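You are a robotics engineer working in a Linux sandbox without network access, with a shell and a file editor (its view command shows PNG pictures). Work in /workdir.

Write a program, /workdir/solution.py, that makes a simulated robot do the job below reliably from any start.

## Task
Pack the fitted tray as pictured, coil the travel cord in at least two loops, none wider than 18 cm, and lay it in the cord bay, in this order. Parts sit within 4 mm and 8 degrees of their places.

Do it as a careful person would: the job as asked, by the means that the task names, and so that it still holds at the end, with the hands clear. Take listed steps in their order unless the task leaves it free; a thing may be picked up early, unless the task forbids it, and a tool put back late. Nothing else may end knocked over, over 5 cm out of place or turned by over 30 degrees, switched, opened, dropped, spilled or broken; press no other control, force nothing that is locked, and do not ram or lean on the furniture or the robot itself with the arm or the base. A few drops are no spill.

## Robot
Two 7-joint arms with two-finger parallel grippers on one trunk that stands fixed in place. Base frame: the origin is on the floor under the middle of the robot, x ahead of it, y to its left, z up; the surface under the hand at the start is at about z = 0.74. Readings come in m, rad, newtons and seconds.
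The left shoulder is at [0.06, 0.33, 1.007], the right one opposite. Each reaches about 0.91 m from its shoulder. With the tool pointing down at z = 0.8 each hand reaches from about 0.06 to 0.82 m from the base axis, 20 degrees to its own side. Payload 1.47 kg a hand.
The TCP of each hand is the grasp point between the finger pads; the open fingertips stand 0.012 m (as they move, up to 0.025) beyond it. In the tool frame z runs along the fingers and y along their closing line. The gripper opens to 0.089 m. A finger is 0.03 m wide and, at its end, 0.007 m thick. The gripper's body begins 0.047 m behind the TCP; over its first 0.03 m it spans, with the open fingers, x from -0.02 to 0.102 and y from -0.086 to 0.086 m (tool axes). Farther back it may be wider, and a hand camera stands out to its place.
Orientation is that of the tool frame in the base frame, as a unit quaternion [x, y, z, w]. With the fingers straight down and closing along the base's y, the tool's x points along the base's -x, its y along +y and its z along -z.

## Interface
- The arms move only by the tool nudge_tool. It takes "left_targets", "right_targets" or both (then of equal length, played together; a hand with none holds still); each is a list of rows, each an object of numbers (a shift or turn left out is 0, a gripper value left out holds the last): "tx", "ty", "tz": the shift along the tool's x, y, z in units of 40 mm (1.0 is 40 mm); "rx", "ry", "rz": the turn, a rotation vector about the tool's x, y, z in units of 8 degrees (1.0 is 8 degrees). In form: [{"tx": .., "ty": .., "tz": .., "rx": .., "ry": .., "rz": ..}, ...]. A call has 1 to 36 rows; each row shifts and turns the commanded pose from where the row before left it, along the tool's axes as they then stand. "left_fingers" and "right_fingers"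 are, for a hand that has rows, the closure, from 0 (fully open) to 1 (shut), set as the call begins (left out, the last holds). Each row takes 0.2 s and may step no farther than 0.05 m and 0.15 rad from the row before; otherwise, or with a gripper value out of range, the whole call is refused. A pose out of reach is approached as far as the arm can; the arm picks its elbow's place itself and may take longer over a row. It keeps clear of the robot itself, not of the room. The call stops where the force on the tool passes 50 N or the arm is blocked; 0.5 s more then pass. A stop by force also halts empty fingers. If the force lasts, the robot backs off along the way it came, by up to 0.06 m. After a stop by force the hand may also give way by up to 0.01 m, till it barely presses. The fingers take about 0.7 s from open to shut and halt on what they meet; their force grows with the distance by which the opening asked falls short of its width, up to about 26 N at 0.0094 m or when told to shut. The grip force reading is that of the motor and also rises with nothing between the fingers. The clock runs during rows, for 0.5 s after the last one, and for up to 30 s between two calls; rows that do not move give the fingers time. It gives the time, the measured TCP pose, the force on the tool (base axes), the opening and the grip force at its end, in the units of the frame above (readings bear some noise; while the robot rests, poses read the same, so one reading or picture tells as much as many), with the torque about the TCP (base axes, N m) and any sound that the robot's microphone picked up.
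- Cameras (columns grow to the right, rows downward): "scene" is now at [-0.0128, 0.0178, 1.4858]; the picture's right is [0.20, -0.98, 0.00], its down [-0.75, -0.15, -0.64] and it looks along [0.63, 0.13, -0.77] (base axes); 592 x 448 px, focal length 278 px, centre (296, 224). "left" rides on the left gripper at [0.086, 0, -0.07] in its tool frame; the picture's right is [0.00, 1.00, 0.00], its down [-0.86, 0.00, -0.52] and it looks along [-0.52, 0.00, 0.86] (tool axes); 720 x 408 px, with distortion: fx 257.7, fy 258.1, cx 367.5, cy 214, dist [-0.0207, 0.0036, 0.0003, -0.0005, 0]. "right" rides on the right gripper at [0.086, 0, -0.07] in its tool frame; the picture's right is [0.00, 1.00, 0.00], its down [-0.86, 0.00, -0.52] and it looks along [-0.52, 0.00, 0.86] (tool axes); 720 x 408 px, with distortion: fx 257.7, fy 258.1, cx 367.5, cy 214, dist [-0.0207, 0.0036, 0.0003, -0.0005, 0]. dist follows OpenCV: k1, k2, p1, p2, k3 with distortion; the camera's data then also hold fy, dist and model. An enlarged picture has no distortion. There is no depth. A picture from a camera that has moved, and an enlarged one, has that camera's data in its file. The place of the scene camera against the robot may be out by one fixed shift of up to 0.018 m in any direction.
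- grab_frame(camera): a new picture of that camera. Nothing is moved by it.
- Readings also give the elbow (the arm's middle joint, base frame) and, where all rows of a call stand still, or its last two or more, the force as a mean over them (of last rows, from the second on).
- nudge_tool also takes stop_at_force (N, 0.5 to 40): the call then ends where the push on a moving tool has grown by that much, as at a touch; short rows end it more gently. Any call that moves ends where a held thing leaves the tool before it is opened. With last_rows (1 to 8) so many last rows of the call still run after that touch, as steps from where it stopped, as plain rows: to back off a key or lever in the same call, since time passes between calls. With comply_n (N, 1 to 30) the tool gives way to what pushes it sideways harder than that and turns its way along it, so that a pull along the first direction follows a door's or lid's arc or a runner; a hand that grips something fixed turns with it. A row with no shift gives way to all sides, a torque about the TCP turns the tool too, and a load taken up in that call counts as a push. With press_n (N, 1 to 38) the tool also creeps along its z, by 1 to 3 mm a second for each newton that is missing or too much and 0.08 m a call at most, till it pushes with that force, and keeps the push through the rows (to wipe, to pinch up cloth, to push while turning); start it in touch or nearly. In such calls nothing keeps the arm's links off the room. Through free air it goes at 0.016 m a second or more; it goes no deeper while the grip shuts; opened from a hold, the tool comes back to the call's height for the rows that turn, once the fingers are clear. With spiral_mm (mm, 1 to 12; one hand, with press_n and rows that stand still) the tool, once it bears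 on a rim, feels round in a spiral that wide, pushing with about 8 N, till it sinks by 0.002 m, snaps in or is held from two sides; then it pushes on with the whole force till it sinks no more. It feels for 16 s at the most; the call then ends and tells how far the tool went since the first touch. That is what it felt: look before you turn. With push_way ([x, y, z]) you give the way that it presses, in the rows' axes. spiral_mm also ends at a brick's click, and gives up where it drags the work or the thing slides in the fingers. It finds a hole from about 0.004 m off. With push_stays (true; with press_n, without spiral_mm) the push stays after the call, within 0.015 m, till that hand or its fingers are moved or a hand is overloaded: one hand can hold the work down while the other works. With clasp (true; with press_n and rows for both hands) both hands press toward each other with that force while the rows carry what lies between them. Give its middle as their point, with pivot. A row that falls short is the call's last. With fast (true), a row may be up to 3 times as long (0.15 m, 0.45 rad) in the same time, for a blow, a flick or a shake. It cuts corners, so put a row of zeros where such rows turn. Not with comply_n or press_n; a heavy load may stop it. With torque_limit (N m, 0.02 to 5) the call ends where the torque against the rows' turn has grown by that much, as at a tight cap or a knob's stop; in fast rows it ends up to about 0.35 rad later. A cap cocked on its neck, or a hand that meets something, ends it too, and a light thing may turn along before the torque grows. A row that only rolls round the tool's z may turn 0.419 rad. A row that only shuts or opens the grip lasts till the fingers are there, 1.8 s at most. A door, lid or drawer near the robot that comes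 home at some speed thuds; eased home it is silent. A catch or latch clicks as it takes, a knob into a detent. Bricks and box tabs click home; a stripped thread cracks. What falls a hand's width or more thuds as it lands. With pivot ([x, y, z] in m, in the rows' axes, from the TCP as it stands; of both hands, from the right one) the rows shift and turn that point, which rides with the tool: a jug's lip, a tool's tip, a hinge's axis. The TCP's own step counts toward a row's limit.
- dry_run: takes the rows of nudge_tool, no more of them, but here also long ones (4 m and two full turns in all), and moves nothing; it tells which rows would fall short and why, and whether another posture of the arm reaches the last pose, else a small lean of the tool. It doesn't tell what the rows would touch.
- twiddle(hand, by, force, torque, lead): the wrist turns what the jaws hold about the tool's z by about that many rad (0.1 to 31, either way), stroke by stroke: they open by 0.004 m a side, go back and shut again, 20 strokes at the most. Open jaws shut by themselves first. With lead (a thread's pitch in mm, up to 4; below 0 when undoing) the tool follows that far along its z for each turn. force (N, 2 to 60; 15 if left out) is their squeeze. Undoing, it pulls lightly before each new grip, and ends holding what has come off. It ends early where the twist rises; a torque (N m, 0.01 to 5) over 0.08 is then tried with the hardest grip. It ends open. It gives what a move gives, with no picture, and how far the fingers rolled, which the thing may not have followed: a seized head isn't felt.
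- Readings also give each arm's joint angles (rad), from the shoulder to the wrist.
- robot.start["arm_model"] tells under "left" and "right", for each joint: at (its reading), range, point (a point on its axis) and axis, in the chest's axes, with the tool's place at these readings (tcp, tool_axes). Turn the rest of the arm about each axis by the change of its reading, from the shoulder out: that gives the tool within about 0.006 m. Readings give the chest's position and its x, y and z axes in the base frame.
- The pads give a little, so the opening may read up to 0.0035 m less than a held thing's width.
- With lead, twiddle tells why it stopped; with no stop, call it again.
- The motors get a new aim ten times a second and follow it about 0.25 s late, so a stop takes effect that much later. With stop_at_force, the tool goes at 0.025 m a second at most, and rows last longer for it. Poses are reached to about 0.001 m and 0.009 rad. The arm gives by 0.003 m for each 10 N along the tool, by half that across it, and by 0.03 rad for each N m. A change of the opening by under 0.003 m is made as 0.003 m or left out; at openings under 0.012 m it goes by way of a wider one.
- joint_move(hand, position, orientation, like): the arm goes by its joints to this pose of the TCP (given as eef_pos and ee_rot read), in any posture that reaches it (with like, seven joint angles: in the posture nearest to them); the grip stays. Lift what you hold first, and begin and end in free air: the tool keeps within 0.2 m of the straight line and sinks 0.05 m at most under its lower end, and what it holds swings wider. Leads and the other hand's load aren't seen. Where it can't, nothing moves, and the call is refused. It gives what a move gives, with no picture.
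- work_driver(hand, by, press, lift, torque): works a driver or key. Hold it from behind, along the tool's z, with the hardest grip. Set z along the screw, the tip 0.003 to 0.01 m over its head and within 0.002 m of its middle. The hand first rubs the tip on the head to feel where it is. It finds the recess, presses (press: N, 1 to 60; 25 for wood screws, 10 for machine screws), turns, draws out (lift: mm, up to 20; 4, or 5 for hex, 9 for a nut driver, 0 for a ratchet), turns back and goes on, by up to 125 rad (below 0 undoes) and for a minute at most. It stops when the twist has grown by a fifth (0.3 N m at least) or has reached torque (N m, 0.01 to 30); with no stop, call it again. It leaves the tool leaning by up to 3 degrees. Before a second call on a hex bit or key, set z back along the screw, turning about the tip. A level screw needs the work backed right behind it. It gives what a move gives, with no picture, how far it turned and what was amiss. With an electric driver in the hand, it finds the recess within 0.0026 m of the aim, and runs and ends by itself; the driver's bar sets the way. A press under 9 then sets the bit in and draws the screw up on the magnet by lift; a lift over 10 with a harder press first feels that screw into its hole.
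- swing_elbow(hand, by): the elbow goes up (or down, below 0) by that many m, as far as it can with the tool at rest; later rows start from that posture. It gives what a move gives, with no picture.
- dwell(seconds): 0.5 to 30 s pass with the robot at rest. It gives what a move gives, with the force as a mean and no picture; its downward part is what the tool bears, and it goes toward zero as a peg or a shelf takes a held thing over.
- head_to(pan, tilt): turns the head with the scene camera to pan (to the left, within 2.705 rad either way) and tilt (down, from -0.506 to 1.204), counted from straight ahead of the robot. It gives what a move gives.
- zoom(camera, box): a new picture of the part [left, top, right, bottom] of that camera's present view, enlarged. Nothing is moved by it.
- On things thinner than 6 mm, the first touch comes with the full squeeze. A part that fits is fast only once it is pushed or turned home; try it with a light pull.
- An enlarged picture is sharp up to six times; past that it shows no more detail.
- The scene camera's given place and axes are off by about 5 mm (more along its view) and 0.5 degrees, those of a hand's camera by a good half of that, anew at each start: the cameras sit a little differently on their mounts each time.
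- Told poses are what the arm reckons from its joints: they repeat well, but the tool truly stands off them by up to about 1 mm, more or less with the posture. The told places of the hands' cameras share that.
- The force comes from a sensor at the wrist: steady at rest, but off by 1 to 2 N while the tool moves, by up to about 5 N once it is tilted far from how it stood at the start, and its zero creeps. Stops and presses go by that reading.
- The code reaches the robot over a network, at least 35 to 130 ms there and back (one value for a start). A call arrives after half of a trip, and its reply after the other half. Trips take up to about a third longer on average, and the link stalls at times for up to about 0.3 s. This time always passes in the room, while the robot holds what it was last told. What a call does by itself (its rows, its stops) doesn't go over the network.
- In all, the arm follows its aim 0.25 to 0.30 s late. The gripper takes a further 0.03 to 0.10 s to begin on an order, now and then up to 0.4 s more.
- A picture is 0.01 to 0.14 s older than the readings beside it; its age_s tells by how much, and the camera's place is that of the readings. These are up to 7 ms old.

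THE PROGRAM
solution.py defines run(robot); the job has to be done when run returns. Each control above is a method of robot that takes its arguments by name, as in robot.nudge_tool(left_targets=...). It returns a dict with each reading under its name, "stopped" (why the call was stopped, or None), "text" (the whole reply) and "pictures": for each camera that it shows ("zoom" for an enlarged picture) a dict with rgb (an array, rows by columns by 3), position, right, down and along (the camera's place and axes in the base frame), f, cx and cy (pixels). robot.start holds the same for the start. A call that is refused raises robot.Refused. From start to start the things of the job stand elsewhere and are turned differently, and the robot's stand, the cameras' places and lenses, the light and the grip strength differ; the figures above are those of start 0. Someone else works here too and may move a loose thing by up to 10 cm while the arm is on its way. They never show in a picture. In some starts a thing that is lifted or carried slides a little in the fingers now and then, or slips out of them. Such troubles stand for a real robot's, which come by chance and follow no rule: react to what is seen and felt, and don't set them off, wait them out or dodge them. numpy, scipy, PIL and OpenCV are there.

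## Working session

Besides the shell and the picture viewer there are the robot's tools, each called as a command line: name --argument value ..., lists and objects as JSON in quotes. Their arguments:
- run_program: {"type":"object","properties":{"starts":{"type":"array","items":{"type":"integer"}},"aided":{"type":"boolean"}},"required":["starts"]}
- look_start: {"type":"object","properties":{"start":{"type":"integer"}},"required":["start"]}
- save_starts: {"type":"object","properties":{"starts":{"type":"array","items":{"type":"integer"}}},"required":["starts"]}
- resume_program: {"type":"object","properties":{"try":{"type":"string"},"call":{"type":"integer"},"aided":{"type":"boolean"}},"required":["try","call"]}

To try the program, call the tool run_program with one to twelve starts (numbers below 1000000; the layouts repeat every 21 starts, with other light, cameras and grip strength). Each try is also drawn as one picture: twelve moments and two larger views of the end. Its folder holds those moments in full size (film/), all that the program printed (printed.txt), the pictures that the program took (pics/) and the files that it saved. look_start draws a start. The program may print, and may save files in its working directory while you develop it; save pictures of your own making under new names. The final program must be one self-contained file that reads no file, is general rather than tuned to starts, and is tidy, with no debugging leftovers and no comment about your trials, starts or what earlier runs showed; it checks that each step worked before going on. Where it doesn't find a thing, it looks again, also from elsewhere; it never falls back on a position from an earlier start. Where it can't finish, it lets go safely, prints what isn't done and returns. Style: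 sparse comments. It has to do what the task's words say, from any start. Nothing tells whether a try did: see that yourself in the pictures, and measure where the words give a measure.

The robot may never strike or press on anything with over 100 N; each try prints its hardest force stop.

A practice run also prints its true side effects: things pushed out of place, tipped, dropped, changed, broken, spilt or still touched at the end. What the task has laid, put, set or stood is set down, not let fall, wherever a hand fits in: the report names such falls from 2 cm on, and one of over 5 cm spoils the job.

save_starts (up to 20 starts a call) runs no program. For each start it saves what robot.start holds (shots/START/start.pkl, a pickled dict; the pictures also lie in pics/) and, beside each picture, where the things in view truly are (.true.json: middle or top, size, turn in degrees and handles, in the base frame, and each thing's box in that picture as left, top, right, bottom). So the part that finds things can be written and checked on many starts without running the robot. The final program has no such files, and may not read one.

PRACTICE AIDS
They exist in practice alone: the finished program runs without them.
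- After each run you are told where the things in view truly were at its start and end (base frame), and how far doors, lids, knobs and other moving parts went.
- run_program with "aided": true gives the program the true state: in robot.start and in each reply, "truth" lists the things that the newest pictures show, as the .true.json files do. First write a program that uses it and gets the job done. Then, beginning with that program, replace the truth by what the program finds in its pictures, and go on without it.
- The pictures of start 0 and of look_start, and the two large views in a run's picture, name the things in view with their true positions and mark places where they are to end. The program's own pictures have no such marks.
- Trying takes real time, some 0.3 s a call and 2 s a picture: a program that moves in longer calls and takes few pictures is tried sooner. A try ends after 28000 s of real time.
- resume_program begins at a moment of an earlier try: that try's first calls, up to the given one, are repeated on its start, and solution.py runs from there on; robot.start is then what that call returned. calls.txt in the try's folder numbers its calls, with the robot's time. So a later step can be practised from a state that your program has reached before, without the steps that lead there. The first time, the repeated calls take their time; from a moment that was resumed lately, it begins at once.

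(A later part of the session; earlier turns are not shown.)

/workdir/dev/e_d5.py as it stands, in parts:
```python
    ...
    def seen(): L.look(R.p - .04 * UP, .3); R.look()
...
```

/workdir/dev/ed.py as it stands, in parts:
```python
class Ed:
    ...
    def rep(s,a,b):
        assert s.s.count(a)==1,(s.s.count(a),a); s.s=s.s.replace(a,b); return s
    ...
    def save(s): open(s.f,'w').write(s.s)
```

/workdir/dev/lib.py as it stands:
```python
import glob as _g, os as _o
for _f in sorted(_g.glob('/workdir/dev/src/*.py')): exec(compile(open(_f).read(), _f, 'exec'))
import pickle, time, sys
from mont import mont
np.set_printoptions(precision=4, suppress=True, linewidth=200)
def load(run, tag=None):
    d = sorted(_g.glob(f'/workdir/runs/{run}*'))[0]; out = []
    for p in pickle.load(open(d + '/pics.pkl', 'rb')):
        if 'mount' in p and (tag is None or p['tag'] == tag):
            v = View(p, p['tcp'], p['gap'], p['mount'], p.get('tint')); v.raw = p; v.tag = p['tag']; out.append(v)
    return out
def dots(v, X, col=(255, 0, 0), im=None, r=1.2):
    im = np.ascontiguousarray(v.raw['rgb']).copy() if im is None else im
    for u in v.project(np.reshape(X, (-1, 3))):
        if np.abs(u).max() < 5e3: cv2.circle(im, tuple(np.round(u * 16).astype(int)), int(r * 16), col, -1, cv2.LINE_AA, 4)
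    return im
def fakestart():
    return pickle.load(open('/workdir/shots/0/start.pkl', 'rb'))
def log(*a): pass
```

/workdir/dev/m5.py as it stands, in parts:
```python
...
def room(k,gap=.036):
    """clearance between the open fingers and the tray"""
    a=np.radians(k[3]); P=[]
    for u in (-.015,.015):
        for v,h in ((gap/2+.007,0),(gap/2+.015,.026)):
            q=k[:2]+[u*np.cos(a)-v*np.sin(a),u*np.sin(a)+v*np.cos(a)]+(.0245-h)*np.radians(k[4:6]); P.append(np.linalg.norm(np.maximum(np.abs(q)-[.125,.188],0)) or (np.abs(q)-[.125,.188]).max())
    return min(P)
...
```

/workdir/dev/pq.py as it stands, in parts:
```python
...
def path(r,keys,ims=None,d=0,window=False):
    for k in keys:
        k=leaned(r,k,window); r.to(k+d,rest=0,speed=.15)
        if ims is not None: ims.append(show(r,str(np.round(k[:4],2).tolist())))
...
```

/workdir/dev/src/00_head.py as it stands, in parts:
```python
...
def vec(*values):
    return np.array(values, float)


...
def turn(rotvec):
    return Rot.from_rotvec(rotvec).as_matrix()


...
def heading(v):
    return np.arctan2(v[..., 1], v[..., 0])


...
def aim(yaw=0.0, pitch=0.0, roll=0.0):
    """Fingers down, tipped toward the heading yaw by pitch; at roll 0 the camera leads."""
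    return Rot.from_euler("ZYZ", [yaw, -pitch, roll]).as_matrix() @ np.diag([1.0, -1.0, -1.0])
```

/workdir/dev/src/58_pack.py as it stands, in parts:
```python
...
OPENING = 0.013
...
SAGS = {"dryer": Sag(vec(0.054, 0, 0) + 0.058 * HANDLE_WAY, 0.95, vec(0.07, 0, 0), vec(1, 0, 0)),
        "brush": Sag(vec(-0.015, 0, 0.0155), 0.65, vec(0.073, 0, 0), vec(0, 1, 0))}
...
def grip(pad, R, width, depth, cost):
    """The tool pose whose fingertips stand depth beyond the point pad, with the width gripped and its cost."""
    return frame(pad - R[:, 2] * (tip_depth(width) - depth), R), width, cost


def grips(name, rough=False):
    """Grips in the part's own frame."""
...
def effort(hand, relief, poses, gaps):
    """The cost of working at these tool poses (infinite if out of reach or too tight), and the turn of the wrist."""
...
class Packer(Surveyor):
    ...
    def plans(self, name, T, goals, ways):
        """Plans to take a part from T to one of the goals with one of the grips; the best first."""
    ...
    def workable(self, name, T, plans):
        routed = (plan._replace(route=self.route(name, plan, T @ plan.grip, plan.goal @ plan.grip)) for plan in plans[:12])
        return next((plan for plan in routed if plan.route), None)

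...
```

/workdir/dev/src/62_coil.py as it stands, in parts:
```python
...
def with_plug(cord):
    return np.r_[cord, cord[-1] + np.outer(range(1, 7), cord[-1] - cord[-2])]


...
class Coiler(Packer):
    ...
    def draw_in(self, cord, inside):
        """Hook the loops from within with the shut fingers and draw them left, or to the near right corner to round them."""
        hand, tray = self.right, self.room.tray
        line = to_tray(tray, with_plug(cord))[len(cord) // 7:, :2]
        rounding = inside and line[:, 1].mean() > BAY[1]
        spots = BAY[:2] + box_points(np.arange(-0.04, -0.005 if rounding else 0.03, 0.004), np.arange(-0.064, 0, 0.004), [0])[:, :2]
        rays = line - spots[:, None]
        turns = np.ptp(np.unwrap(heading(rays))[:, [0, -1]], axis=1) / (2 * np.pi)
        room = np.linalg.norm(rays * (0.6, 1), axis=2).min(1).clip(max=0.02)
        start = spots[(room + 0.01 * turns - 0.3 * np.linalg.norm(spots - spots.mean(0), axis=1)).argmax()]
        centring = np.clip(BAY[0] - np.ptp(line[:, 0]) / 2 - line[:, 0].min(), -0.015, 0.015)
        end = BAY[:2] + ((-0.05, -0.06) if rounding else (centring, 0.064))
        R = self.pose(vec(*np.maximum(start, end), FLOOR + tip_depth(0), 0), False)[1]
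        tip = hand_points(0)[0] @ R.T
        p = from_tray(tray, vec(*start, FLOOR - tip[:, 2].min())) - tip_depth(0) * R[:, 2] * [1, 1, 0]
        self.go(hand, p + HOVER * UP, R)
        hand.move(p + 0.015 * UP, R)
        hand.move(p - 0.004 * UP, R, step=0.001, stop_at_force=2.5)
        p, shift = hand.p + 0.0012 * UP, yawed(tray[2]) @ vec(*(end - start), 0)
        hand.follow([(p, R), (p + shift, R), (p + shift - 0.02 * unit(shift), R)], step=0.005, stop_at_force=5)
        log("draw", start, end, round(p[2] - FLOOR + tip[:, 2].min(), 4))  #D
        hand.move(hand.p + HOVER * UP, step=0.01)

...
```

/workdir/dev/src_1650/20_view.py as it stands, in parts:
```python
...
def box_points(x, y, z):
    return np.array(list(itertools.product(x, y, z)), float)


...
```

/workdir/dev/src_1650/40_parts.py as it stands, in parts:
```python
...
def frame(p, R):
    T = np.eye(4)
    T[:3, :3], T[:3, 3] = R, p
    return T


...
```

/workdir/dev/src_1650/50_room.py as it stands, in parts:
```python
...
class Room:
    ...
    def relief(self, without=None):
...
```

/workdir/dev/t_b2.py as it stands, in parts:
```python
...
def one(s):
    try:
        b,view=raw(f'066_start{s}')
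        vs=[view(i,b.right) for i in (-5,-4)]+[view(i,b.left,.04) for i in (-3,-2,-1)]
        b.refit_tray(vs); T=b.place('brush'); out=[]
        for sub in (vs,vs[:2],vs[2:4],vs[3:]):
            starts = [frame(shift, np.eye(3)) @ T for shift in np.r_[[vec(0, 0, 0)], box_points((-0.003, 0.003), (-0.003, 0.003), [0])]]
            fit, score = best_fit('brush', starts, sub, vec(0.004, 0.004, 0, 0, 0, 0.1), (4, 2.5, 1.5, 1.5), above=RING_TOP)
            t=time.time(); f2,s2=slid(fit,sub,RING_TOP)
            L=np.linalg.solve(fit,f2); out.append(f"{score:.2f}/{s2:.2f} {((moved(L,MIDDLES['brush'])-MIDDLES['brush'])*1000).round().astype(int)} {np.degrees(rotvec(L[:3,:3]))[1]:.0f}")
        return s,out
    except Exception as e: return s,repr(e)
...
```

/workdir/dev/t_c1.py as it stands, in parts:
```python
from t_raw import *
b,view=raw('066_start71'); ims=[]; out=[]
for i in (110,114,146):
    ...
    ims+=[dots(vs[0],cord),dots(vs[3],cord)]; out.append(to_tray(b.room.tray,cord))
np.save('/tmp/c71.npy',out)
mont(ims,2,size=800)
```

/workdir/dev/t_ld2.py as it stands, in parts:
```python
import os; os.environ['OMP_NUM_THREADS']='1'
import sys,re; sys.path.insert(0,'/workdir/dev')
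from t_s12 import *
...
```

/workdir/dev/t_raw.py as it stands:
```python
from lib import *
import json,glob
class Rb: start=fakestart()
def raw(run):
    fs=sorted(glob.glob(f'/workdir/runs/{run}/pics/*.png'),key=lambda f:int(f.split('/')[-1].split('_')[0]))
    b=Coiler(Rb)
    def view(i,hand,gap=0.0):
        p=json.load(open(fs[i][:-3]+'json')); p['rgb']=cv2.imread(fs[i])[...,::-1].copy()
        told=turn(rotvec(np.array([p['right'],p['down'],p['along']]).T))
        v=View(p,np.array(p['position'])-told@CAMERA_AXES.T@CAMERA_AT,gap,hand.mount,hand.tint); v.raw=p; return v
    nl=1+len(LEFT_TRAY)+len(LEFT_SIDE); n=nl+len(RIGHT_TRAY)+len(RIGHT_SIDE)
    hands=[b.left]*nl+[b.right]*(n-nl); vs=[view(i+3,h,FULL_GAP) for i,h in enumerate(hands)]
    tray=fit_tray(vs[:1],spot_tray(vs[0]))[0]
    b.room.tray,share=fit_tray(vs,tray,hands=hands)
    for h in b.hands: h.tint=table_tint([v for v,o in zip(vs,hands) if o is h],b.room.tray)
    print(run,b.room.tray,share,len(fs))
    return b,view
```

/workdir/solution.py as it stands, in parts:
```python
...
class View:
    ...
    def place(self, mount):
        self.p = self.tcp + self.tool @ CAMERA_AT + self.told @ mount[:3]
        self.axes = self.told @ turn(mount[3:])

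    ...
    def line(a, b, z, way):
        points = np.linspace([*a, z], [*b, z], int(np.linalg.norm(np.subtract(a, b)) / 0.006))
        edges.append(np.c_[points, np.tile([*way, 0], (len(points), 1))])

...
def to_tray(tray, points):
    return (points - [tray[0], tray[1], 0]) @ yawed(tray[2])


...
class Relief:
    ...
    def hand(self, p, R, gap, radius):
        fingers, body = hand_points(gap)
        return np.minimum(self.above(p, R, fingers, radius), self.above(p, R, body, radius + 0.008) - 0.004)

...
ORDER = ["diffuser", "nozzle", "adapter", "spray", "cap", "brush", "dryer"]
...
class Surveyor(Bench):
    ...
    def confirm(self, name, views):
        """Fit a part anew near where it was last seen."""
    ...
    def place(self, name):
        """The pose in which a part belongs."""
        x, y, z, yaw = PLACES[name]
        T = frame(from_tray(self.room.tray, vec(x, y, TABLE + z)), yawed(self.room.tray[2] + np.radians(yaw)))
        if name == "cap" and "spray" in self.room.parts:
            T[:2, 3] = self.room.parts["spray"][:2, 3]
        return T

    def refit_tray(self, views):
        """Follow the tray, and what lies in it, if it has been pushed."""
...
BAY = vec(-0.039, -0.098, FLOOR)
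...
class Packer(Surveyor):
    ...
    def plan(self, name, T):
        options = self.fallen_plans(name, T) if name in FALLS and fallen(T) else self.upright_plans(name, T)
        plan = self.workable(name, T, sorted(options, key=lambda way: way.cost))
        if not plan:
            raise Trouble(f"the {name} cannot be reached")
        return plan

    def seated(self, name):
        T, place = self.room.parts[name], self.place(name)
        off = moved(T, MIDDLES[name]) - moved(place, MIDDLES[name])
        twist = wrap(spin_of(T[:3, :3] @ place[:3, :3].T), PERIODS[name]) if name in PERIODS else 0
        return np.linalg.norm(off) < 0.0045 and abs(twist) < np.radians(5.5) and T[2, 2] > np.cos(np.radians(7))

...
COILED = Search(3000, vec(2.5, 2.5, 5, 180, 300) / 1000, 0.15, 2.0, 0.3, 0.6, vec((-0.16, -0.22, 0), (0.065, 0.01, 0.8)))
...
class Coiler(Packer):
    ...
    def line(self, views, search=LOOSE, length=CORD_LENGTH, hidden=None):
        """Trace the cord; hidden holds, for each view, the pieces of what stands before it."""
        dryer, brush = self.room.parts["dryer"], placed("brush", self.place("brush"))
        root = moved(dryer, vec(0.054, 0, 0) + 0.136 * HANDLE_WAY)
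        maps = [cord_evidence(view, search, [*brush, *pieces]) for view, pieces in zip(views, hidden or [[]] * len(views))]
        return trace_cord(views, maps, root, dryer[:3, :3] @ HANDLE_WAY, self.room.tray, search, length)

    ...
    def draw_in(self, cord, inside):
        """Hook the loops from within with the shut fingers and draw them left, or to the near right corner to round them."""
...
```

```bash
cd /workdir; cat > /tmp/t2.py <<'E'
import sys; sys.path.insert(0,'/workdir/dev')
from t_raw import *
for s in (74,70):
    b,view=raw(f'066_start{s}')
    vs=[view(i,b.right) for i in (-5,-4)]+[view(i,b.left,.04) for i in (-3,-2,-1)]
    b.refit_tray(vs); b.room.parts['brush']=b.place('brush')
    print(s,b.confirm('brush',vs),b.seated('brush'))
    if s==74:
        for n in ORDER:
            if n!='brush': b.room.parts[n]=b.place(n)
        t=time.time()
        try:
            p=b.plan('brush',b.room.parts['brush']); print(p.hand.side,p.cost,p.goal[:3,3],time.time()-t)
        except Exception as e: print('plan',repr(e))
# mock draw
b,view=raw('066_start71')
vs=[view(j,b.right) for j in range(146,150)]
b.refit_tray(vs); b.room.parts['dryer']=b.place('dryer'); cord,sup=b.line(vs,COILED)
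h=b.right; b.go=lambda *a,**k: print('go',to_tray(b.room.tray,a[1])-BAY)
type(h).move=lambda s,*a,**k: None
type(h).follow=lambda s,poses,**k: print([ (q-poses[0][0]).round(3) for q,_ in poses])
b.draw_in(cord,True); b.draw_in(cord,False)
E
python3 /tmp/t2.py; cp solution.py dev/final_067.py
```

```text
066_start74 [ 0.6761  0.061  -0.0002] 0.9276795005202914 135
74 True False
plan Trouble('the brush cannot be reached')
066_start70 [0.6257 0.1109 0.0001] 0.9136842105263158 120
70 True True
066_start71 [ 0.6257  0.06   -0.0015] 0.9087158329035585 150
go [-0.008  -0.004   0.0842]
[array([0., 0., 0.]), array([-0.042, -0.056,  0.   ]), array([-0.03, -0.04,  0.  ])]
go [ 0.024  -0.004   0.0842]
[array([0., 0., 0.]), array([-0.024,  0.068,  0.   ]), array([-0.017,  0.049,  0.   ])]
```

```bash
cd /workdir; cat > /tmp/t3.py <<'E'
import sys; sys.path.insert(0,'/workdir/dev')
from t_raw import *
for cord in np.load('/tmp/c71.npy')[1:]:
    line = with_plug(cord)[len(cord) // 7:, :2]
    spots = BAY[:2] + box_points(np.arange(-0.04, -0.005, 0.004), np.arange(-0.064, 0, 0.004), [0])[:, :2]
    rays = line - spots[:, None]
    turns = np.ptp(np.unwrap(heading(rays))[:, [0, -1]], axis=1) / (2 * np.pi)
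    room = np.linalg.norm(rays * (0.6, 1), axis=2).min(1).clip(max=0.02)
    print((room.reshape(9,-1)*1000).round().astype(int)); print((turns.reshape(9,-1)*10).round().astype(int))
b,view=raw('066_start74')
vs=[view(i,b.right) for i in (-5,-4)]+[view(i,b.left,.04) for i in (-3,-2,-1)]
b.refit_tray(vs); b.room.parts['brush']=b.place('brush'); b.confirm('brush',vs); T=b.room.parts['brush']
for n in ORDER:
    if n!='brush': b.room.parts[n]=b.place(n)
print(b.room.seen.min(),b.room.seen.max())
b.room.seen[:]=0
for TT in (T,b.place('brush')@frame(vec(.008,0,0),np.eye(3))):
    b.room.parts['brush']=TT
    try:
        p=b.plan('brush',TT); print(p.hand.side,p.cost,p.goal[:3,3],(TT@p.grip)[:3,2])
    except Exception as e: print('plan',repr(e))
E
python3 /tmp/t3.py; sed -n 1,60p dev/src/50_room.py;  sed -n 60,202p dev/src/58_pack.py
```

```text
[[ 4  3  3  6  9 11 12 14 15 15 12 11  8  6  4  2]
 [ 2  2  5  8 11 13 14 16 16 13 10  9  6  4  4  1]
 [ 3  3  6  9 12 15 17 17 14 12  9  6  5  1  4  3]
 [ 2  5  7 11 14 17 18 15 12 10  7  4  4  1  4  6]
 [ 1  5  9 12 15 18 17 14 11  8  6  3  2  4  5  6]
 [ 4  6 10 13 16 18 15 12 10  6  4  3  2  6  7  6]
 [ 4  8 11 14 18 17 14 11  8  5  2  3  4  7  7  3]
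 [ 5  9 12 15 18 15 12  9  6  4  2  3  6  8  6  2]
 [ 7 10 13 17 16 13 10  8  5  2  4  5  8  7  4  3]]
[[ 3  3  7  6  6  6  6  5  5  5  4  4  4  4  3  3]
 [ 3  7  7  6  6  6  5  5  5  5  4  4  4  4  3 13]
 [ 3  7  6  6  6  6  5  5  5  5  4  4  4  4 14 13]
 [ 7  7  6  6  6  6  5  5  5  5  4  4  4 14 14 13]
 [ 7  7  6  6  6  6  5  5  5  5  5  4 14 14 14 13]
 [ 7  7  6  6  6  6  5  5  5  5  5  4 14 14 14 13]
 [ 7  7  6  6  6  6  6  5  5  5  5 14 14 14 14 14]
 [ 7  7  6  6  6  6  6  5  5  5 15 14 14 14 14 14]
 [ 7  7  6  6  6  6  6  5  5  5 15 14 14 14 14 14]]
[[ 3  2  4  7  9 11 13 14 13 11  8  6  5  2  3  3]
 [ 2  2  6  8 11 13 15 14 11  9  7  4  3  2  3  5]
 [ 3  4  6 10 13 15 14 12 10  7  5  2  2  4  5  5]
 [ 1  5  8 11 15 15 12 10  8  5  3  3  3  6  5  4]
 [ 2  5  9 12 16 13 11  8  5  4  0  4  5  6  3  2]
 [ 4  7 10 14 15 11  9  6  3  3  2  4  7  5  2  2]
 [ 4  8 11 15 13 10  7  5  2  2  4  6  6  3  3  4]
 [ 6  9 13 14 11  9  5  3  3  3  6  7  5  2  2  6]
 [ 7 10 14 13 10  7  4  1  4  5  8  6  3  3  4  7]]
[[ 3  7  6  6  6  6  5  5  5  4  4  4  4  3 13 13]
 [ 3  7  6  6  6  6  5  5  5  4  4  4  4 13 13 13]
 [ 3  6  6  6  6  6  5  5  5  4  4  4 14 13 13 13]
 [ 7  6  6  6  6  5  5  5  5  4  4 14 14 14 13 13]
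 [ 7  6  6  6  6  5  5  5  5  4  4 14 14 14 13 13]
 [ 7  6  6  6  6  5  5  5  5  4 14 14 14 14 13 23]
 [ 7  6  6  6  6  5  5  5  5 14 14 14 14 14 23 23]
 [ 6  6  6  6  6  5  5  5 15 14 14 14 14 14 23 23]
 [ 7  6  6  6  6  5  5  5 15 14 14 14 14 24 23 23]]
066_start74 [ 0.6761  0.061  -0.0002] 0.9276795005202914 135
0.74 0.74
plan Trouble('the brush cannot be reached')
plan Trouble('the brush cannot be reached')
# ---------------------------------------------------------------- what stands in the way

CELL = 0.004
CORNER = vec(-0.3, -0.9)
CELLS = np.mgrid[0:400, 0:420, 0:1][..., 0].transpose(1, 2, 0) * CELL + [*CORNER, TABLE]
TALL = 2.0
TRAY_BLOCKS = [  # x from, x to, y from, y to and height in mm, in the tray's frame
    (-125, 125, -188, 188, 5), (-125, -121, -188, 188, 29), (121, 125, -188, 188, 29), (-125, 125, -188, -184, 29),
    (-125, 125, 184, 188, 29), (43, 47, -188, -8, 29), (-55, 47, -12, -8, 29), (-35, 55, 3, 93, 18),
    (62, 118, 9, 180, 18), (71, 99, -37, -17, 24), (63, 106, -177, -105, 24), (21, 38, 109, 171, 43),
    (-33, -17, 98, 180, 43), (-118, -112, 125, 155, 43), (-98, -53, 30, 54, 43)]


def stamp(heights, pieces):
    """Raise a height map to the tops of these convex pieces."""
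    for piece in pieces:
        hull = cv2.convexHull(((piece[:, :2] - CORNER)[:, ::-1] / CELL * 8).round().astype(np.int32))
        layer = cv2.fillConvexPoly(np.zeros_like(heights), hull, float(piece[:, 2].max()), shift=3)
        np.maximum(heights, layer, out=heights)
    return heights


def hand_points(gap):
    """Points on the fingers, and on the rest of the hand, in tool axes."""
    tip, half, across = tip_depth(gap), gap / 2, np.linspace(-0.014, 0.014, 5)
    fingers = np.r_[box_points(across, (half, half + 0.007), (tip, tip - 0.008, tip - 0.016)),
                    box_points(across, (half, half + 0.007, half + 0.014), np.arange(tip - 0.024, -0.035, -0.008))]
    body = np.concatenate([
        box_points((-0.018, 0, 0.018), np.linspace(0, 0.6 * half + 0.055, 5), (-0.047, -0.07)),
        box_points((0.04, 0.06, 0.08, 0.1), (0.01, 0.028), (-0.047, -0.07, -0.09)),
        (0.042 * yawed(np.linspace(0, np.pi, 7))[:, None, :, 0] - np.outer(np.arange(0.08, 0.2, 0.022), UP)).reshape(-1, 3)])
    return [np.r_[points, points * [1, -1, 1]] for points in (fingers, body)]


class Relief:
    """A height map that tells how far things stay above it."""

    def __init__(self, heights):
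        self.maps = {0: heights}

    def at(self, points, radius=0):
        if radius not in self.maps:
            self.maps[radius] = cv2.dilate(self.maps[0], disc(radius / CELL))
        i = np.clip(((points[..., :2] - CORNER) / CELL).round().astype(int), 0, np.array(CELLS.shape[:2]) - 1)
        return self.maps[radius][i[..., 0], i[..., 1]]

    def above(self, p, R, points, radius):
        points = p[..., None, :] + points @ np.swapaxes(R, -1, -2)
        return (points[..., 2] - self.at(points, radius)).min(-1)

    def hand(self, p, R, gap, radius):
        fingers, body = hand_points(gap)
        return np.minimum(self.above(p, R, fingers, radius), self.above(p, R, body, radius + 0.008) - 0.004)

    def arm(self, joints):
        elbow, wrist = joints[:, 3:4], np.concatenate([joints[:, 5:], (joints[:, 3:4] + joints[:, 5:6]) / 2], 1)
        return np.min([(points[..., 2] - self.at(points, r)).min(1) - r for points, r in ((elbow, 0.09), (wrist, 0.06))], 0)


class Room:
        R = aim(yaw, pitch)
        pad = middle + ahead * yawed(yaw)[:, 0] + high * UP
        G, width, cost = grip(pad, R, round(np.ptp(moved(T, points) @ R[:, 1]), 3), 0.009, 60 * (ahead + high))
        ways.append((np.linalg.solve(T, G), width, cost))
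    return ways


def sagged(name, held, count=1, most=None):
    """Poses in the tool's axes of a held part as it pivots between the pads, its heavy end down."""
    if name not in SAGS:
        return [held]
    pad, heel = moved(held, SAGS[name].pad), moved(held, SAGS[name].heel)
    angles = np.linspace(0, SAGS[name].most if most is None else most, count + 1) * np.sign(pad - heel)[0]
    return [hinged(pad, vec(0, angle, 0)) @ held for angle in angles]


def laying(name, plan, held):
    """Tool poses that set a part down: one, or if it sags, several that lay it on its heavy end and then flat."""
    if name not in SAGS:
        return [plan.goal @ np.linalg.inv(held)]
    sag, level = SAGS[name], np.linalg.inv(plan.grip)
    angle = rotvec(held[:3, :3] @ level[:3, :3].T)[1] * np.sign(moved(level, sag.pad) - moved(level, sag.heel))[0]
    poses = sagged(name, held, int(np.ceil(angle / 0.1)) if angle > 0.08 else 0, -angle)
    turns = [rotvec(poses[-1][:3, :3].T @ T[:3, :3]) @ sag.axis for T in poses]
    return [plan.goal @ hinged(sag.heel, angle * sag.axis) @ np.linalg.inv(T) for T, angle in zip(poses, turns)]


def covered(views, points, hidden=()):
    """Which of these points lie behind something black in all views that show them."""
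    marks = np.array([sample(masked(view, hidden), view.project(points)).mean(1) / np.median(view.rgb.mean(2)) for view in views])
    return ~(marks > 0.45).any(0) & np.isfinite(marks).any(0)


def spun(T, angles):
    return [T @ frame(0, yawed(angle)) for angle in angles]


def effort(hand, relief, poses, gaps):
    """The cost of working at these tool poses (infinite if out of reach or too tight), and the turn of the wrist."""
    cost, wound = np.full(len(poses), np.inf), np.zeros(len(poses))
    for gap in np.unique(gaps):
        i = np.flatnonzero((gaps == gap) & (poses[:, 2, 2] < -0.3) & hand.chain.near_enough(poses[:, :3, 3], poses[:, :3, :3]))
        i = i[relief.hand(poses[i, :3, 3], poses[i, :3, :3], gap, 0.004) > 0.0012]
        if not len(i):
            continue
        p, R = poses[i, :3, 3], poses[i, :3, :3]
        tight = sum(relief.hand(p - 0.015 * R[:, :, 2], R, gap, r) < 0.002 for r in (0.008, 0.016, 0.028))
        q, miss = hand.chain.inverse(p + 0.002 * outward(hand, p), R)
        miss += hand.chain.inverse(p + HOVER * UP, R, q, 16)[1]
        stretch = np.minimum(hand.chain.inverse(p + 0.02 * outward(hand, p), R, q, 16)[1], 0.02)
        fine = (miss < 0.001) & (np.abs(q[:, 6]) < 2.75) & (relief.arm(hand.chain.forward(q)[2]) > 0)
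        cost[i] = np.where(fine, 0.3 * tight + 80 * stretch + 0.02 * q[:, 6] ** 2 + 0.3 * q[:, 4] ** 2, np.inf)
        wound[i] = np.sign(hand.chain.axes[0, 2]) * (q[:, 0] + q[:, 2] - q[:, 6])
    return cost, wound


class Packer(Surveyor):
    """Picks the parts up and sets them down."""

    detour = DRYER_DETOUR

    def plans(self, name, T, goals, ways):
        """Plans to take a part from T to one of the goals with one of the grips; the best first."""
        relief, (G, widths, costs) = self.room.relief(name), map(np.array, zip(*ways))
        found = []
        for hand in self.hands:
            take, before = effort(hand, relief, T @ G, widths + OPENING)
            best = np.argsort(take + costs)[:min(np.isfinite(take).sum(), 60)]
            for goal in goals if len(best) else ():
                leave, after = effort(hand, relief, goal @ G[best], widths[best] + 0.008)
                spin = after - before[best] + wrap(spin_of(goal[:3, :3] @ T[:3, :3].T) - after + before[best])
                total = take[best] + costs[best] + leave + 0.1 * spin ** 2
                found += [Plan(c, hand, G[i], widths[i], goal, s) for c, i, s in zip(total, best, spin) if np.isfinite(c)]
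        return sorted(found, key=lambda plan: plan.cost)

    def route(self, name, plan, start, end):
        """Tool poses that carry the part as low as may be between two tool poses, or None."""
        relief, hand, a, b = self.room.relief(name), plan.hand, start[:3, 3], end[:3, 3]
        load = np.concatenate([moved(T, np.concatenate(SHAPES[name])[::2]) for T in sagged(name, np.linalg.inv(plan.grip))])
        spin = plan.twist + wrap(spin_of(end[:3, :3] @ start[:3, :3].T) - plan.twist)
        tilt = rotvec(yawed(-spin) @ end[:3, :3] @ start[:3, :3].T)
        tumbling = np.linalg.norm(tilt) > 0.9
        lines = [[a, a + at * (b - a) + bow * unit(np.cross(UP, b - a)), b]
                 for bow in (0, 0.04, -0.04, 0.08, -0.08, 0.13, -0.13) for at in (0.3, 0.5, 0.7)]
        if name == "dryer" and len(self.detour):
            lines = [[a, *from_tray(self.room.tray, self.detour), b]]
        ways = []
        for line in lines:
            p = resample(np.array(line), min(0.015, (np.linalg.norm(b - a) + 0.01) / (30 if tumbling else 4 + 4 * abs(spin))))
            u = np.linspace(0, 1, len(p))
            R = yawed(spin * u) @ turn(np.outer(u ** 2 if tumbling else np.minimum(3 * u, 1), tilt)) @ start[:3, :3]
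            need = 0.012 - np.minimum(relief.above(p, R, load, 0.012), relief.hand(p, R, plan.width, 0.012))
            lift = maximum_filter1d(need.clip(0.015), 5)
            ways.append((lift.mean() + lift.max() + 0.003 * len(p), p + np.outer(lift, UP), R))
        for _, p, R in sorted(ways, key=lambda way: way[0])[:8]:
            q, miss = hand.chain.inverse(p, R)
            if p[:, 2].max() < 1.0 and miss.max() < 0.001 and relief.arm(hand.chain.forward(q)[2]).min() > 0:
                return list(zip(p, R))
        return None

    def workable(self, name, T, plans):
        routed = (plan._replace(route=self.route(name, plan, T @ plan.grip, plan.goal @ plan.grip)) for plan in plans[:12])
        return next((plan for plan in routed if plan.route), None)

    def upright_plans(self, name, T):
        """Plans that bring a part to its place, or else to the cord bay for a better grip."""
        twists, place = np.arange(0, 2 * np.pi, PERIODS.get(name, np.pi / 12)), self.place(name)
        plan = self.workable(name, T, self.plans(name, T, spun(place, twists), grips(name)))
        options, staged = [plan] if plan else [], np.linalg.norm(to_tray(self.room.tray, T[:3, 3]) - BAY) < 0.02
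        if name == "dryer" or plan and (plan.cost < 1.5 or staged):
            return options
        for yaw in np.arange(0, PERIODS.get(name, 0.1), np.pi / 6):
            stop = frame(from_tray(self.room.tray, BAY), yawed(yaw))
            onward = self.plans(name, stop, spun(place, twists), grips(name))
            if onward:
                options += [way._replace(cost=way.cost + 0.5 * onward[0].cost)
                            for way in self.plans(name, T, spun(stop, twists), grips(name, True))]
        return options

    def fallen_plans(self, name, T):
        """Plans that turn a fallen part toward upright on the bare table, or else lay it there for a better grip."""
        spots = np.r_[[moved(T, MIDDLES[name])], from_tray(self.room.tray, SPARE_SPOTS)] * [1, 1, 0] + TABLE * UP
        spots = spots[self.room.relief(name).at(spots, 0.04) < TABLE + 0.001]
        spots = spots[np.argsort(np.linalg.norm(spots - T[:3, 3], axis=1))[:3]]
        yaws = [heading(T[:3, 2])] if T[2, 2] > -0.85 else heading(T[:3, 0]) + np.arange(4) * np.pi / 2
        options = []
        for yaw in yaws:
            R = turn(-min(np.arccos(0.999 * T[2, 2]), np.pi / 2) * yawed(yaw)[:, 1]) @ T[:3, :3]
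            goals = [grounded(name, Q @ R, spot) for spot in spots for Q in yawed(np.arange(8) * np.pi / 4)]
            options += self.plans(name, T, goals, lying_grips(name, T, [yaw], range(-34, -17, 4)))
        goals = [grounded(name, yawed(side - yaws[0]) @ T[:3, :3], spot) for spot in spots[1:] for side in (-np.pi / 2, np.pi / 2)]
        for quarters, extra in (((0, 2), 3), ((1, 3), 6)):  # across it, or end to end
            ways = lying_grips(name, T, yaws[0] + np.array(quarters) * np.pi / 2, range(-24, 49, 12))
            options += [way._replace(cost=way.cost + extra) for way in self.plans(name, T, goals, ways)]
        return options

    def plan(self, name, T):
        options = self.fallen_plans(name, T) if name in FALLS and fallen(T) else self.upright_plans(name, T)
        plan = self.workable(name, T, sorted(options, key=lambda way: way.cost))
        if not plan:
            raise Trouble(f"the {name} cannot be reached")
        return plan
```

```bash
cd /workdir; python3 - <<'E'
import sys; sys.path.insert(0,'/workdir/dev')
from ed import Ed
Ed('62_coil.py').rep("room + 0.01 * turns - 0.3","room + 0.01 * turns * (room > 0.009) - 0.3").save()
E
sed -n 60,118p dev/src/50_room.py; sed -n 1,58p dev/src/58_pack.py
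cat > /tmp/t4.py <<'E'
import sys; sys.path.insert(0,'/workdir/dev')
from t_raw import *
b,view=raw('066_start74')
vs=[view(i,b.right) for i in (-5,-4)]+[view(i,b.left,.04) for i in (-3,-2,-1)]
b.refit_tray(vs); b.room.parts['brush']=b.place('brush'); b.confirm('brush',vs); T=b.room.parts['brush']
for n in ORDER:
    if n!='brush': b.room.parts[n]=b.place(n)
for TT in (T,b.place('brush')@frame(vec(.008,0,0),np.eye(3)),b.place('brush')):
    b.room.parts['brush']=TT
    G,w,c=map(np.array,zip(*grips('brush'))); rel=b.room.relief('brush')
    print([np.isfinite(effort(h,rel,TT@G,w+OPENING)[0]).sum() for h in b.hands],[np.isfinite(effort(h,rel,TT@G,w+.008)[0]).sum() for h in b.hands],len(G),OPENING, len(b.plans('brush',TT,[b.place('brush')],grips('brush'))))
E
python3 /tmp/t4.py
```

```text
class Room:
    """The tray, the parts, and a height map of everything else."""

    def __init__(self):
        self.tray, self.parts = None, {}
        self.seen = np.full(CELLS.shape[:2], TABLE, np.float32)
        self.walls = np.zeros(CELLS.shape[:2], bool)

    def carve(self, views, where):
        """Keep standing only what hides the bare table in all of these views."""
        bare = [cv2.GaussianBlur(coat(view, "table"), (0, 0), 0.7) for view in views]
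        cells = np.argwhere(where & (CELLS[..., 0] > self.tray[0] - 0.36) & ~self.walls & ~self.on_tray(CELLS, 0.006))
        for z in np.r_[np.arange(TABLE, 0.83, 0.005), np.arange(0.83, 1.0, 0.015), TALL]:
            points = CELLS[tuple(cells.T)] + (min(z, 1.0) - TABLE) * UP
            values = np.array([sample(image, view.project(points)) for view, image in zip(views, bare)])
            free = (values > 0.7).any(0)
            known = free | (np.isfinite(values).sum(0) >= 2) | (z > TABLE)
            self.seen[tuple(cells[known].T)] = z
            cells = cells[known & ~free]
            if not len(cells):
                break

    def on_tray(self, points, margin=0.0):
        return (np.abs(to_tray(self.tray, points)[..., :2]) < TRAY_HALF + margin).all(-1)

    def tray_pieces(self):
        return [from_tray(self.tray, box_points(b[:2], b[2:4], b[4:]) / 1000) + TABLE * UP for b in TRAY_BLOCKS]

    def find_walls(self):
        x, y, _ = np.moveaxis(CELLS - [*self.tray[:2], 0], -1, 0)
        tall = self.seen == TALL
        left = (tall[np.abs(x[:, 0] - 0.1) < 0.15].mean(0) > 0.85) & (y[0] > 0.3)
        back = (tall[:, np.abs(y[0] + 0.35) < 0.12].mean(1) > 0.85) & (x[:, 0] > 0.2)
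        self.walls = (left.cumsum() > 0) | (back.cumsum() > 0)[:, None]

    def forget(self, name):
        """Take a known part out of the height map; its own shape stands for it."""
        if name in self.parts:
            footprint = stamp(np.zeros_like(self.seen), placed(name, self.parts[name]))
            self.seen[cv2.dilate(footprint, disc(8 if name == "dryer" else 3)) > 0] = TABLE

    def relief(self, without=None):
        heights = self.seen.copy()
        if self.tray is None:
            return Relief(heights)
        tall, run = heights == TALL, np.zeros_like(heights)
        for i in range(1, len(run)):
            run[i] = (run[i - 1] + CELL) * (heights[i] > TABLE + 0.05)
        behind = np.abs(CELLS[..., 1] - self.tray[1]) < 0.25
        leaning = TABLE + np.maximum(0.015 + 1.2 * run, 0.1 * ~behind)  # leaflets lean back
        heights[tall] = leaning[tall]
        heights[self.walls] = TALL
        stamp(heights, self.tray_pieces())
        for name, T in self.parts.items():
            if name != without:
                stamp(heights, placed(name, T))
        return Relief(heights)


# ---------------------------------------------------------------- packing

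PLACES = {  # x, y, height and yaw in the tray's frame
    "diffuser": (0.010, 0.048, 0.005, 0), "nozzle": (0.090, 0.150, 0.005, 90), "adapter": (0.090, 0.085, 0.005, 90),
    "spray": (0.090, 0.028, 0.005, 0), "cap": (0.090, 0.028, 0.0543, 0), "brush": (0.085, -0.096, 0.005, -90),
    "dryer": (-0.1106, 0.139, 0.041, 0)}
BAY = vec(-0.039, -0.098, FLOOR)
BAY_HALF = vec(0.080, 0.084)
SPARE_SPOTS = box_points((-0.18, -0.09, 0, 0.08), (-0.27, -0.34, -0.41), [TABLE])
HOVER = 0.06
DRYER_DETOUR = vec((-0.125, 0.27, 0.81), (-0.245, 0.19, 0.81), (-0.25, -0.08, 0.81))  # draws its cord off the tray
CRADLE_RIM = resample(vec((-0.124, 0.025, RIM), (-0.124, 0.187, RIM), (0.05, 0.187, RIM)), 0.001)
OPENING = 0.013
FEELING = np.r_[[vec(0, 0, 0)], 0.003 * yawed(np.arange(6) * np.pi / 3)[:, :, 0]]
ANY = range(0, 360, 12)
HOLDS = {  # headings of the hand on the upright part, the width gripped, and how low the fingers go
    "diffuser": [(ANY, 0.051, 0.037)],
    "nozzle": [((90, 270), 0.056, 0.028)],
    "adapter": [((0, 180), 0.032, 0.027), ((90, 270), 0.038, 0.027)],
    "spray": [(ANY, 0.028, 0.022)],
    "cap": [(ANY, 0.028, 0.004)],
}
ROUGH_HOLDS = {"nozzle": [(ANY, 0.056, 0.003)], "adapter": [(ANY, 0.048, 0.012)]}  # good enough to fetch it
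# Parts that are held off their middle may sag: the point held, the greatest angle, and the hinge at their heavy end.
Sag = collections.namedtuple("Sag", "pad most heel axis")
SAGS = {"dryer": Sag(vec(0.054, 0, 0) + 0.058 * HANDLE_WAY, 0.95, vec(0.07, 0, 0), vec(1, 0, 0)),
        "brush": Sag(vec(-0.015, 0, 0.0155), 0.65, vec(0.073, 0, 0), vec(0, 1, 0))}
Plan = collections.namedtuple("Plan", "cost hand grip width goal twist route", defaults=[None])


def grip(pad, R, width, depth, cost):
    """The tool pose whose fingertips stand depth beyond the point pad, with the width gripped and its cost."""
    return frame(pad - R[:, 2] * (tip_depth(width) - depth), R), width, cost


def grips(name, rough=False):
    """Grips in the part's own frame."""
    def across(pad, yaws, rolls, width, depth):
        return [grip(pad, aim(yaw, pitch) @ turn([roll, 0, 0]), width, depth - 0.011 * abs(roll), 2 * abs(roll) + abs(pitch))
                for yaw in yaws for pitch in np.radians([-12, 0, 12]) for roll in np.radians(rolls)]

    def upright(holds, extra):
        return [grip(UP * (low + 0.009 * np.cos(pitch) + 0.015 * abs(np.sin(pitch))) - short * yawed(yaw)[:, 0],
                     aim(yaw, pitch), width, 0.009, extra + 2 * pitch ** 2 + 200 * short)
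                for yaws, width, low in holds for yaw in np.radians(yaws) for pitch in np.radians([-15, -8, *range(0, 61, 6)])
                for short in ((0, 0.005) if pitch > 0.7 else (0,))]

    if name == "dryer":
        return across(SAGS[name].pad, [heading(HANDLE_WAY)], range(-16, 17, 4), 0.0357, 0.011)
    if name == "brush":
        return across(SAGS[name].pad, (0, np.pi), range(-36, 37, 4), 0.016, 0.009)
    return upright(HOLDS[name], 0) + upright(ROUGH_HOLDS.get(name, []) if rough else [], 0.7)


def lying_grips(name, T, yaws, pitches):
    """Grips from above across the body of a fallen part, in its own frame."""
    points, ways = np.concatenate(SHAPES[name]), []
    middle = moved(T, 0.45 * points[:, 2].max() * UP)
066_start74 [ 0.6761  0.061  -0.0002] 0.9276795005202914 135
[np.int64(0), np.int64(0)] [np.int64(0), np.int64(0)] 114 0.013 0
[np.int64(0), np.int64(0)] [np.int64(0), np.int64(0)] 114 0.013 0
[np.int64(2), np.int64(6)] [np.int64(7), np.int64(15)] 114 0.013 8
```

```bash
cd /workdir; python3 - <<'E'
import sys; sys.path.insert(0,'/workdir/dev')
from ed import Ed
e=Ed('58_pack.py')
e.rep('''def grips(name, rough=False):
    """Grips in the part's own frame."""
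    def across(pad, yaws, rolls, width, depth):
        return [grip(pad, aim(yaw, pitch) @ turn([roll, 0, 0]), width, depth - 0.011 * abs(roll), 2 * abs(roll) + abs(pitch))
''','''def grips(name, rough=False, back=0.0):
    """Grips in the part's own frame; back moves those on the brush away from its head."""
    def across(pad, yaws, rolls, width, depth):
        return [grip(pad, aim(yaw, pitch) @ turn([roll, 0, 0]), width, depth - 0.011 * abs(roll), 2 * abs(roll) + abs(pitch))
''')
e.rep("return across(SAGS[name].pad, (0, np.pi),","return across(SAGS[name].pad - (back, 0, 0), (0, np.pi),")
e.rep('''        options, staged = [plan] if plan else [],''','''        if name == "brush" and np.linalg.norm((T - place)[:3, 3]) < 0.03:
            for back in (0.006, 0.012, 0.018, 0.024):
                plan = plan or self.workable(name, T, self.plans(name, T, [place], grips(name, back=back)))
        options, staged = [plan] if plan else [],''')
e.save()
E
cat > /tmp/t4.py <<'E'
import sys; sys.path.insert(0,'/workdir/dev')
from t_raw import *
b,view=raw('066_start74')
vs=[view(i,b.right) for i in (-5,-4)]+[view(i,b.left,.04) for i in (-3,-2,-1)]
b.refit_tray(vs); b.room.parts['brush']=b.place('brush'); b.confirm('brush',vs); T=b.room.parts['brush']
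for n in ORDER:
    if n!='brush': b.room.parts[n]=b.place(n)
for TT in (T,b.place('brush')@frame(vec(.008,0,0),np.eye(3)),b.place('brush')@frame(vec(-.008,0,0),np.eye(3)),b.place('brush')):
    b.room.parts['brush']=TT; t=time.time()
    try:
        p=b.plan('brush',TT); print(p.hand.side,p.cost,p.goal[:3,3],(TT@p.grip)[:3,2],p.grip[:3,3],max(q[2] for q,_ in p.route)-(TT@p.grip)[2,3],time.time()-t)
    except Exception as e: print('plan',repr(e))
E
python3 /tmp/t4.py; python3 /tmp/t2.py | tail -4
```

```text
066_start74 [ 0.6761  0.061  -0.0002] 0.9276795005202914 135
right 2.030057834273029 [ 0.7613 -0.0353  0.745 ] [ 0.2755  0.0108 -0.9612] [-0.0232 -0.0052  0.0334] 0.08505803737381001 2.255510091781616
right 2.145729076696018 [ 0.7613 -0.0353  0.745 ] [ 0.2756 -0.0001 -0.9613] [-0.021  -0.0052  0.0338] 0.0815030310753817 2.317337989807129
right 2.015996888095612 [ 0.6373 -0.0372  0.745 ] [ 0.2756 -0.0001 -0.9613] [-0.015  -0.0052  0.0338] 0.08443508620518647 3.687603235244751
right 2.2331237956051715 [ 0.6373 -0.0372  0.745 ] [ 0.2756 -0.0001 -0.9613] [-0.015  -0.0052  0.0338] 0.08443508620518647 4.118833541870117
go [-0.028  -0.044   0.0842]
[array([0., 0., 0.]), array([-0.022, -0.016,  0.   ]), array([-0.006, -0.004,  0.   ])]
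go [ 0.024  -0.004   0.0842]
[array([0., 0., 0.]), array([-0.024,  0.068,  0.   ]), array([-0.017,  0.049,  0.   ])]
```

```bash
cd /workdir; python3 - <<'E'
import sys; sys.path.insert(0,'/workdir/dev')
from ed import Ed
e=Ed('58_pack.py')
e.rep('''        if name == "brush" and np.linalg.norm((T - place)[:3, 3]) < 0.03:
            for back in (0.006, 0.012, 0.018, 0.024):
                plan = plan or self.workable(name, T, self.plans(name, T, [place], grips(name, back=back)))
''','''        shifted = name == "brush" and np.linalg.norm((T - place)[:3, 3]) < 0.03
        for back in (0.006, 0.012, 0.018, 0.024) if shifted else ():
            plan = plan or self.workable(name, T, self.plans(name, T, [place], grips(name, back=back)))
''')
e.rep("(plan.cost < 1.5 or staged)","(plan.cost < 1.5 or staged or shifted)")
e.save()
E
python3 /tmp/t4.py; python3 dev/final.py; python3 -c "import solution"; cp solution.py dev/final_067.py; cp -r dev/src dev/src_1756
```

```text
066_start74 [ 0.6761  0.061  -0.0002] 0.9276795005202914 135
right 2.030057834273029 [ 0.7613 -0.0353  0.745 ] [ 0.2755  0.0108 -0.9612] [-0.0232 -0.0052  0.0334] 0.08505803737381001 0.2501840591430664
right 2.145729076696018 [ 0.7613 -0.0353  0.745 ] [ 0.2756 -0.0001 -0.9613] [-0.021  -0.0052  0.0338] 0.0815030310753817 0.26740503311157227
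right 2.1990461801114165 [ 0.7613 -0.0353  0.745 ] [ 0.2756 -0.0001 -0.9613] [-0.015  -0.0052  0.0338] 0.0815030310753817 0.2509486675262451
right 2.416173087620976 [ 0.7613 -0.0353  0.745 ] [ 0.2756 -0.0001 -0.9613] [-0.015  -0.0052  0.0338] 0.0815030310753817 0.2219676971435547
2152 lines, longest 145
```

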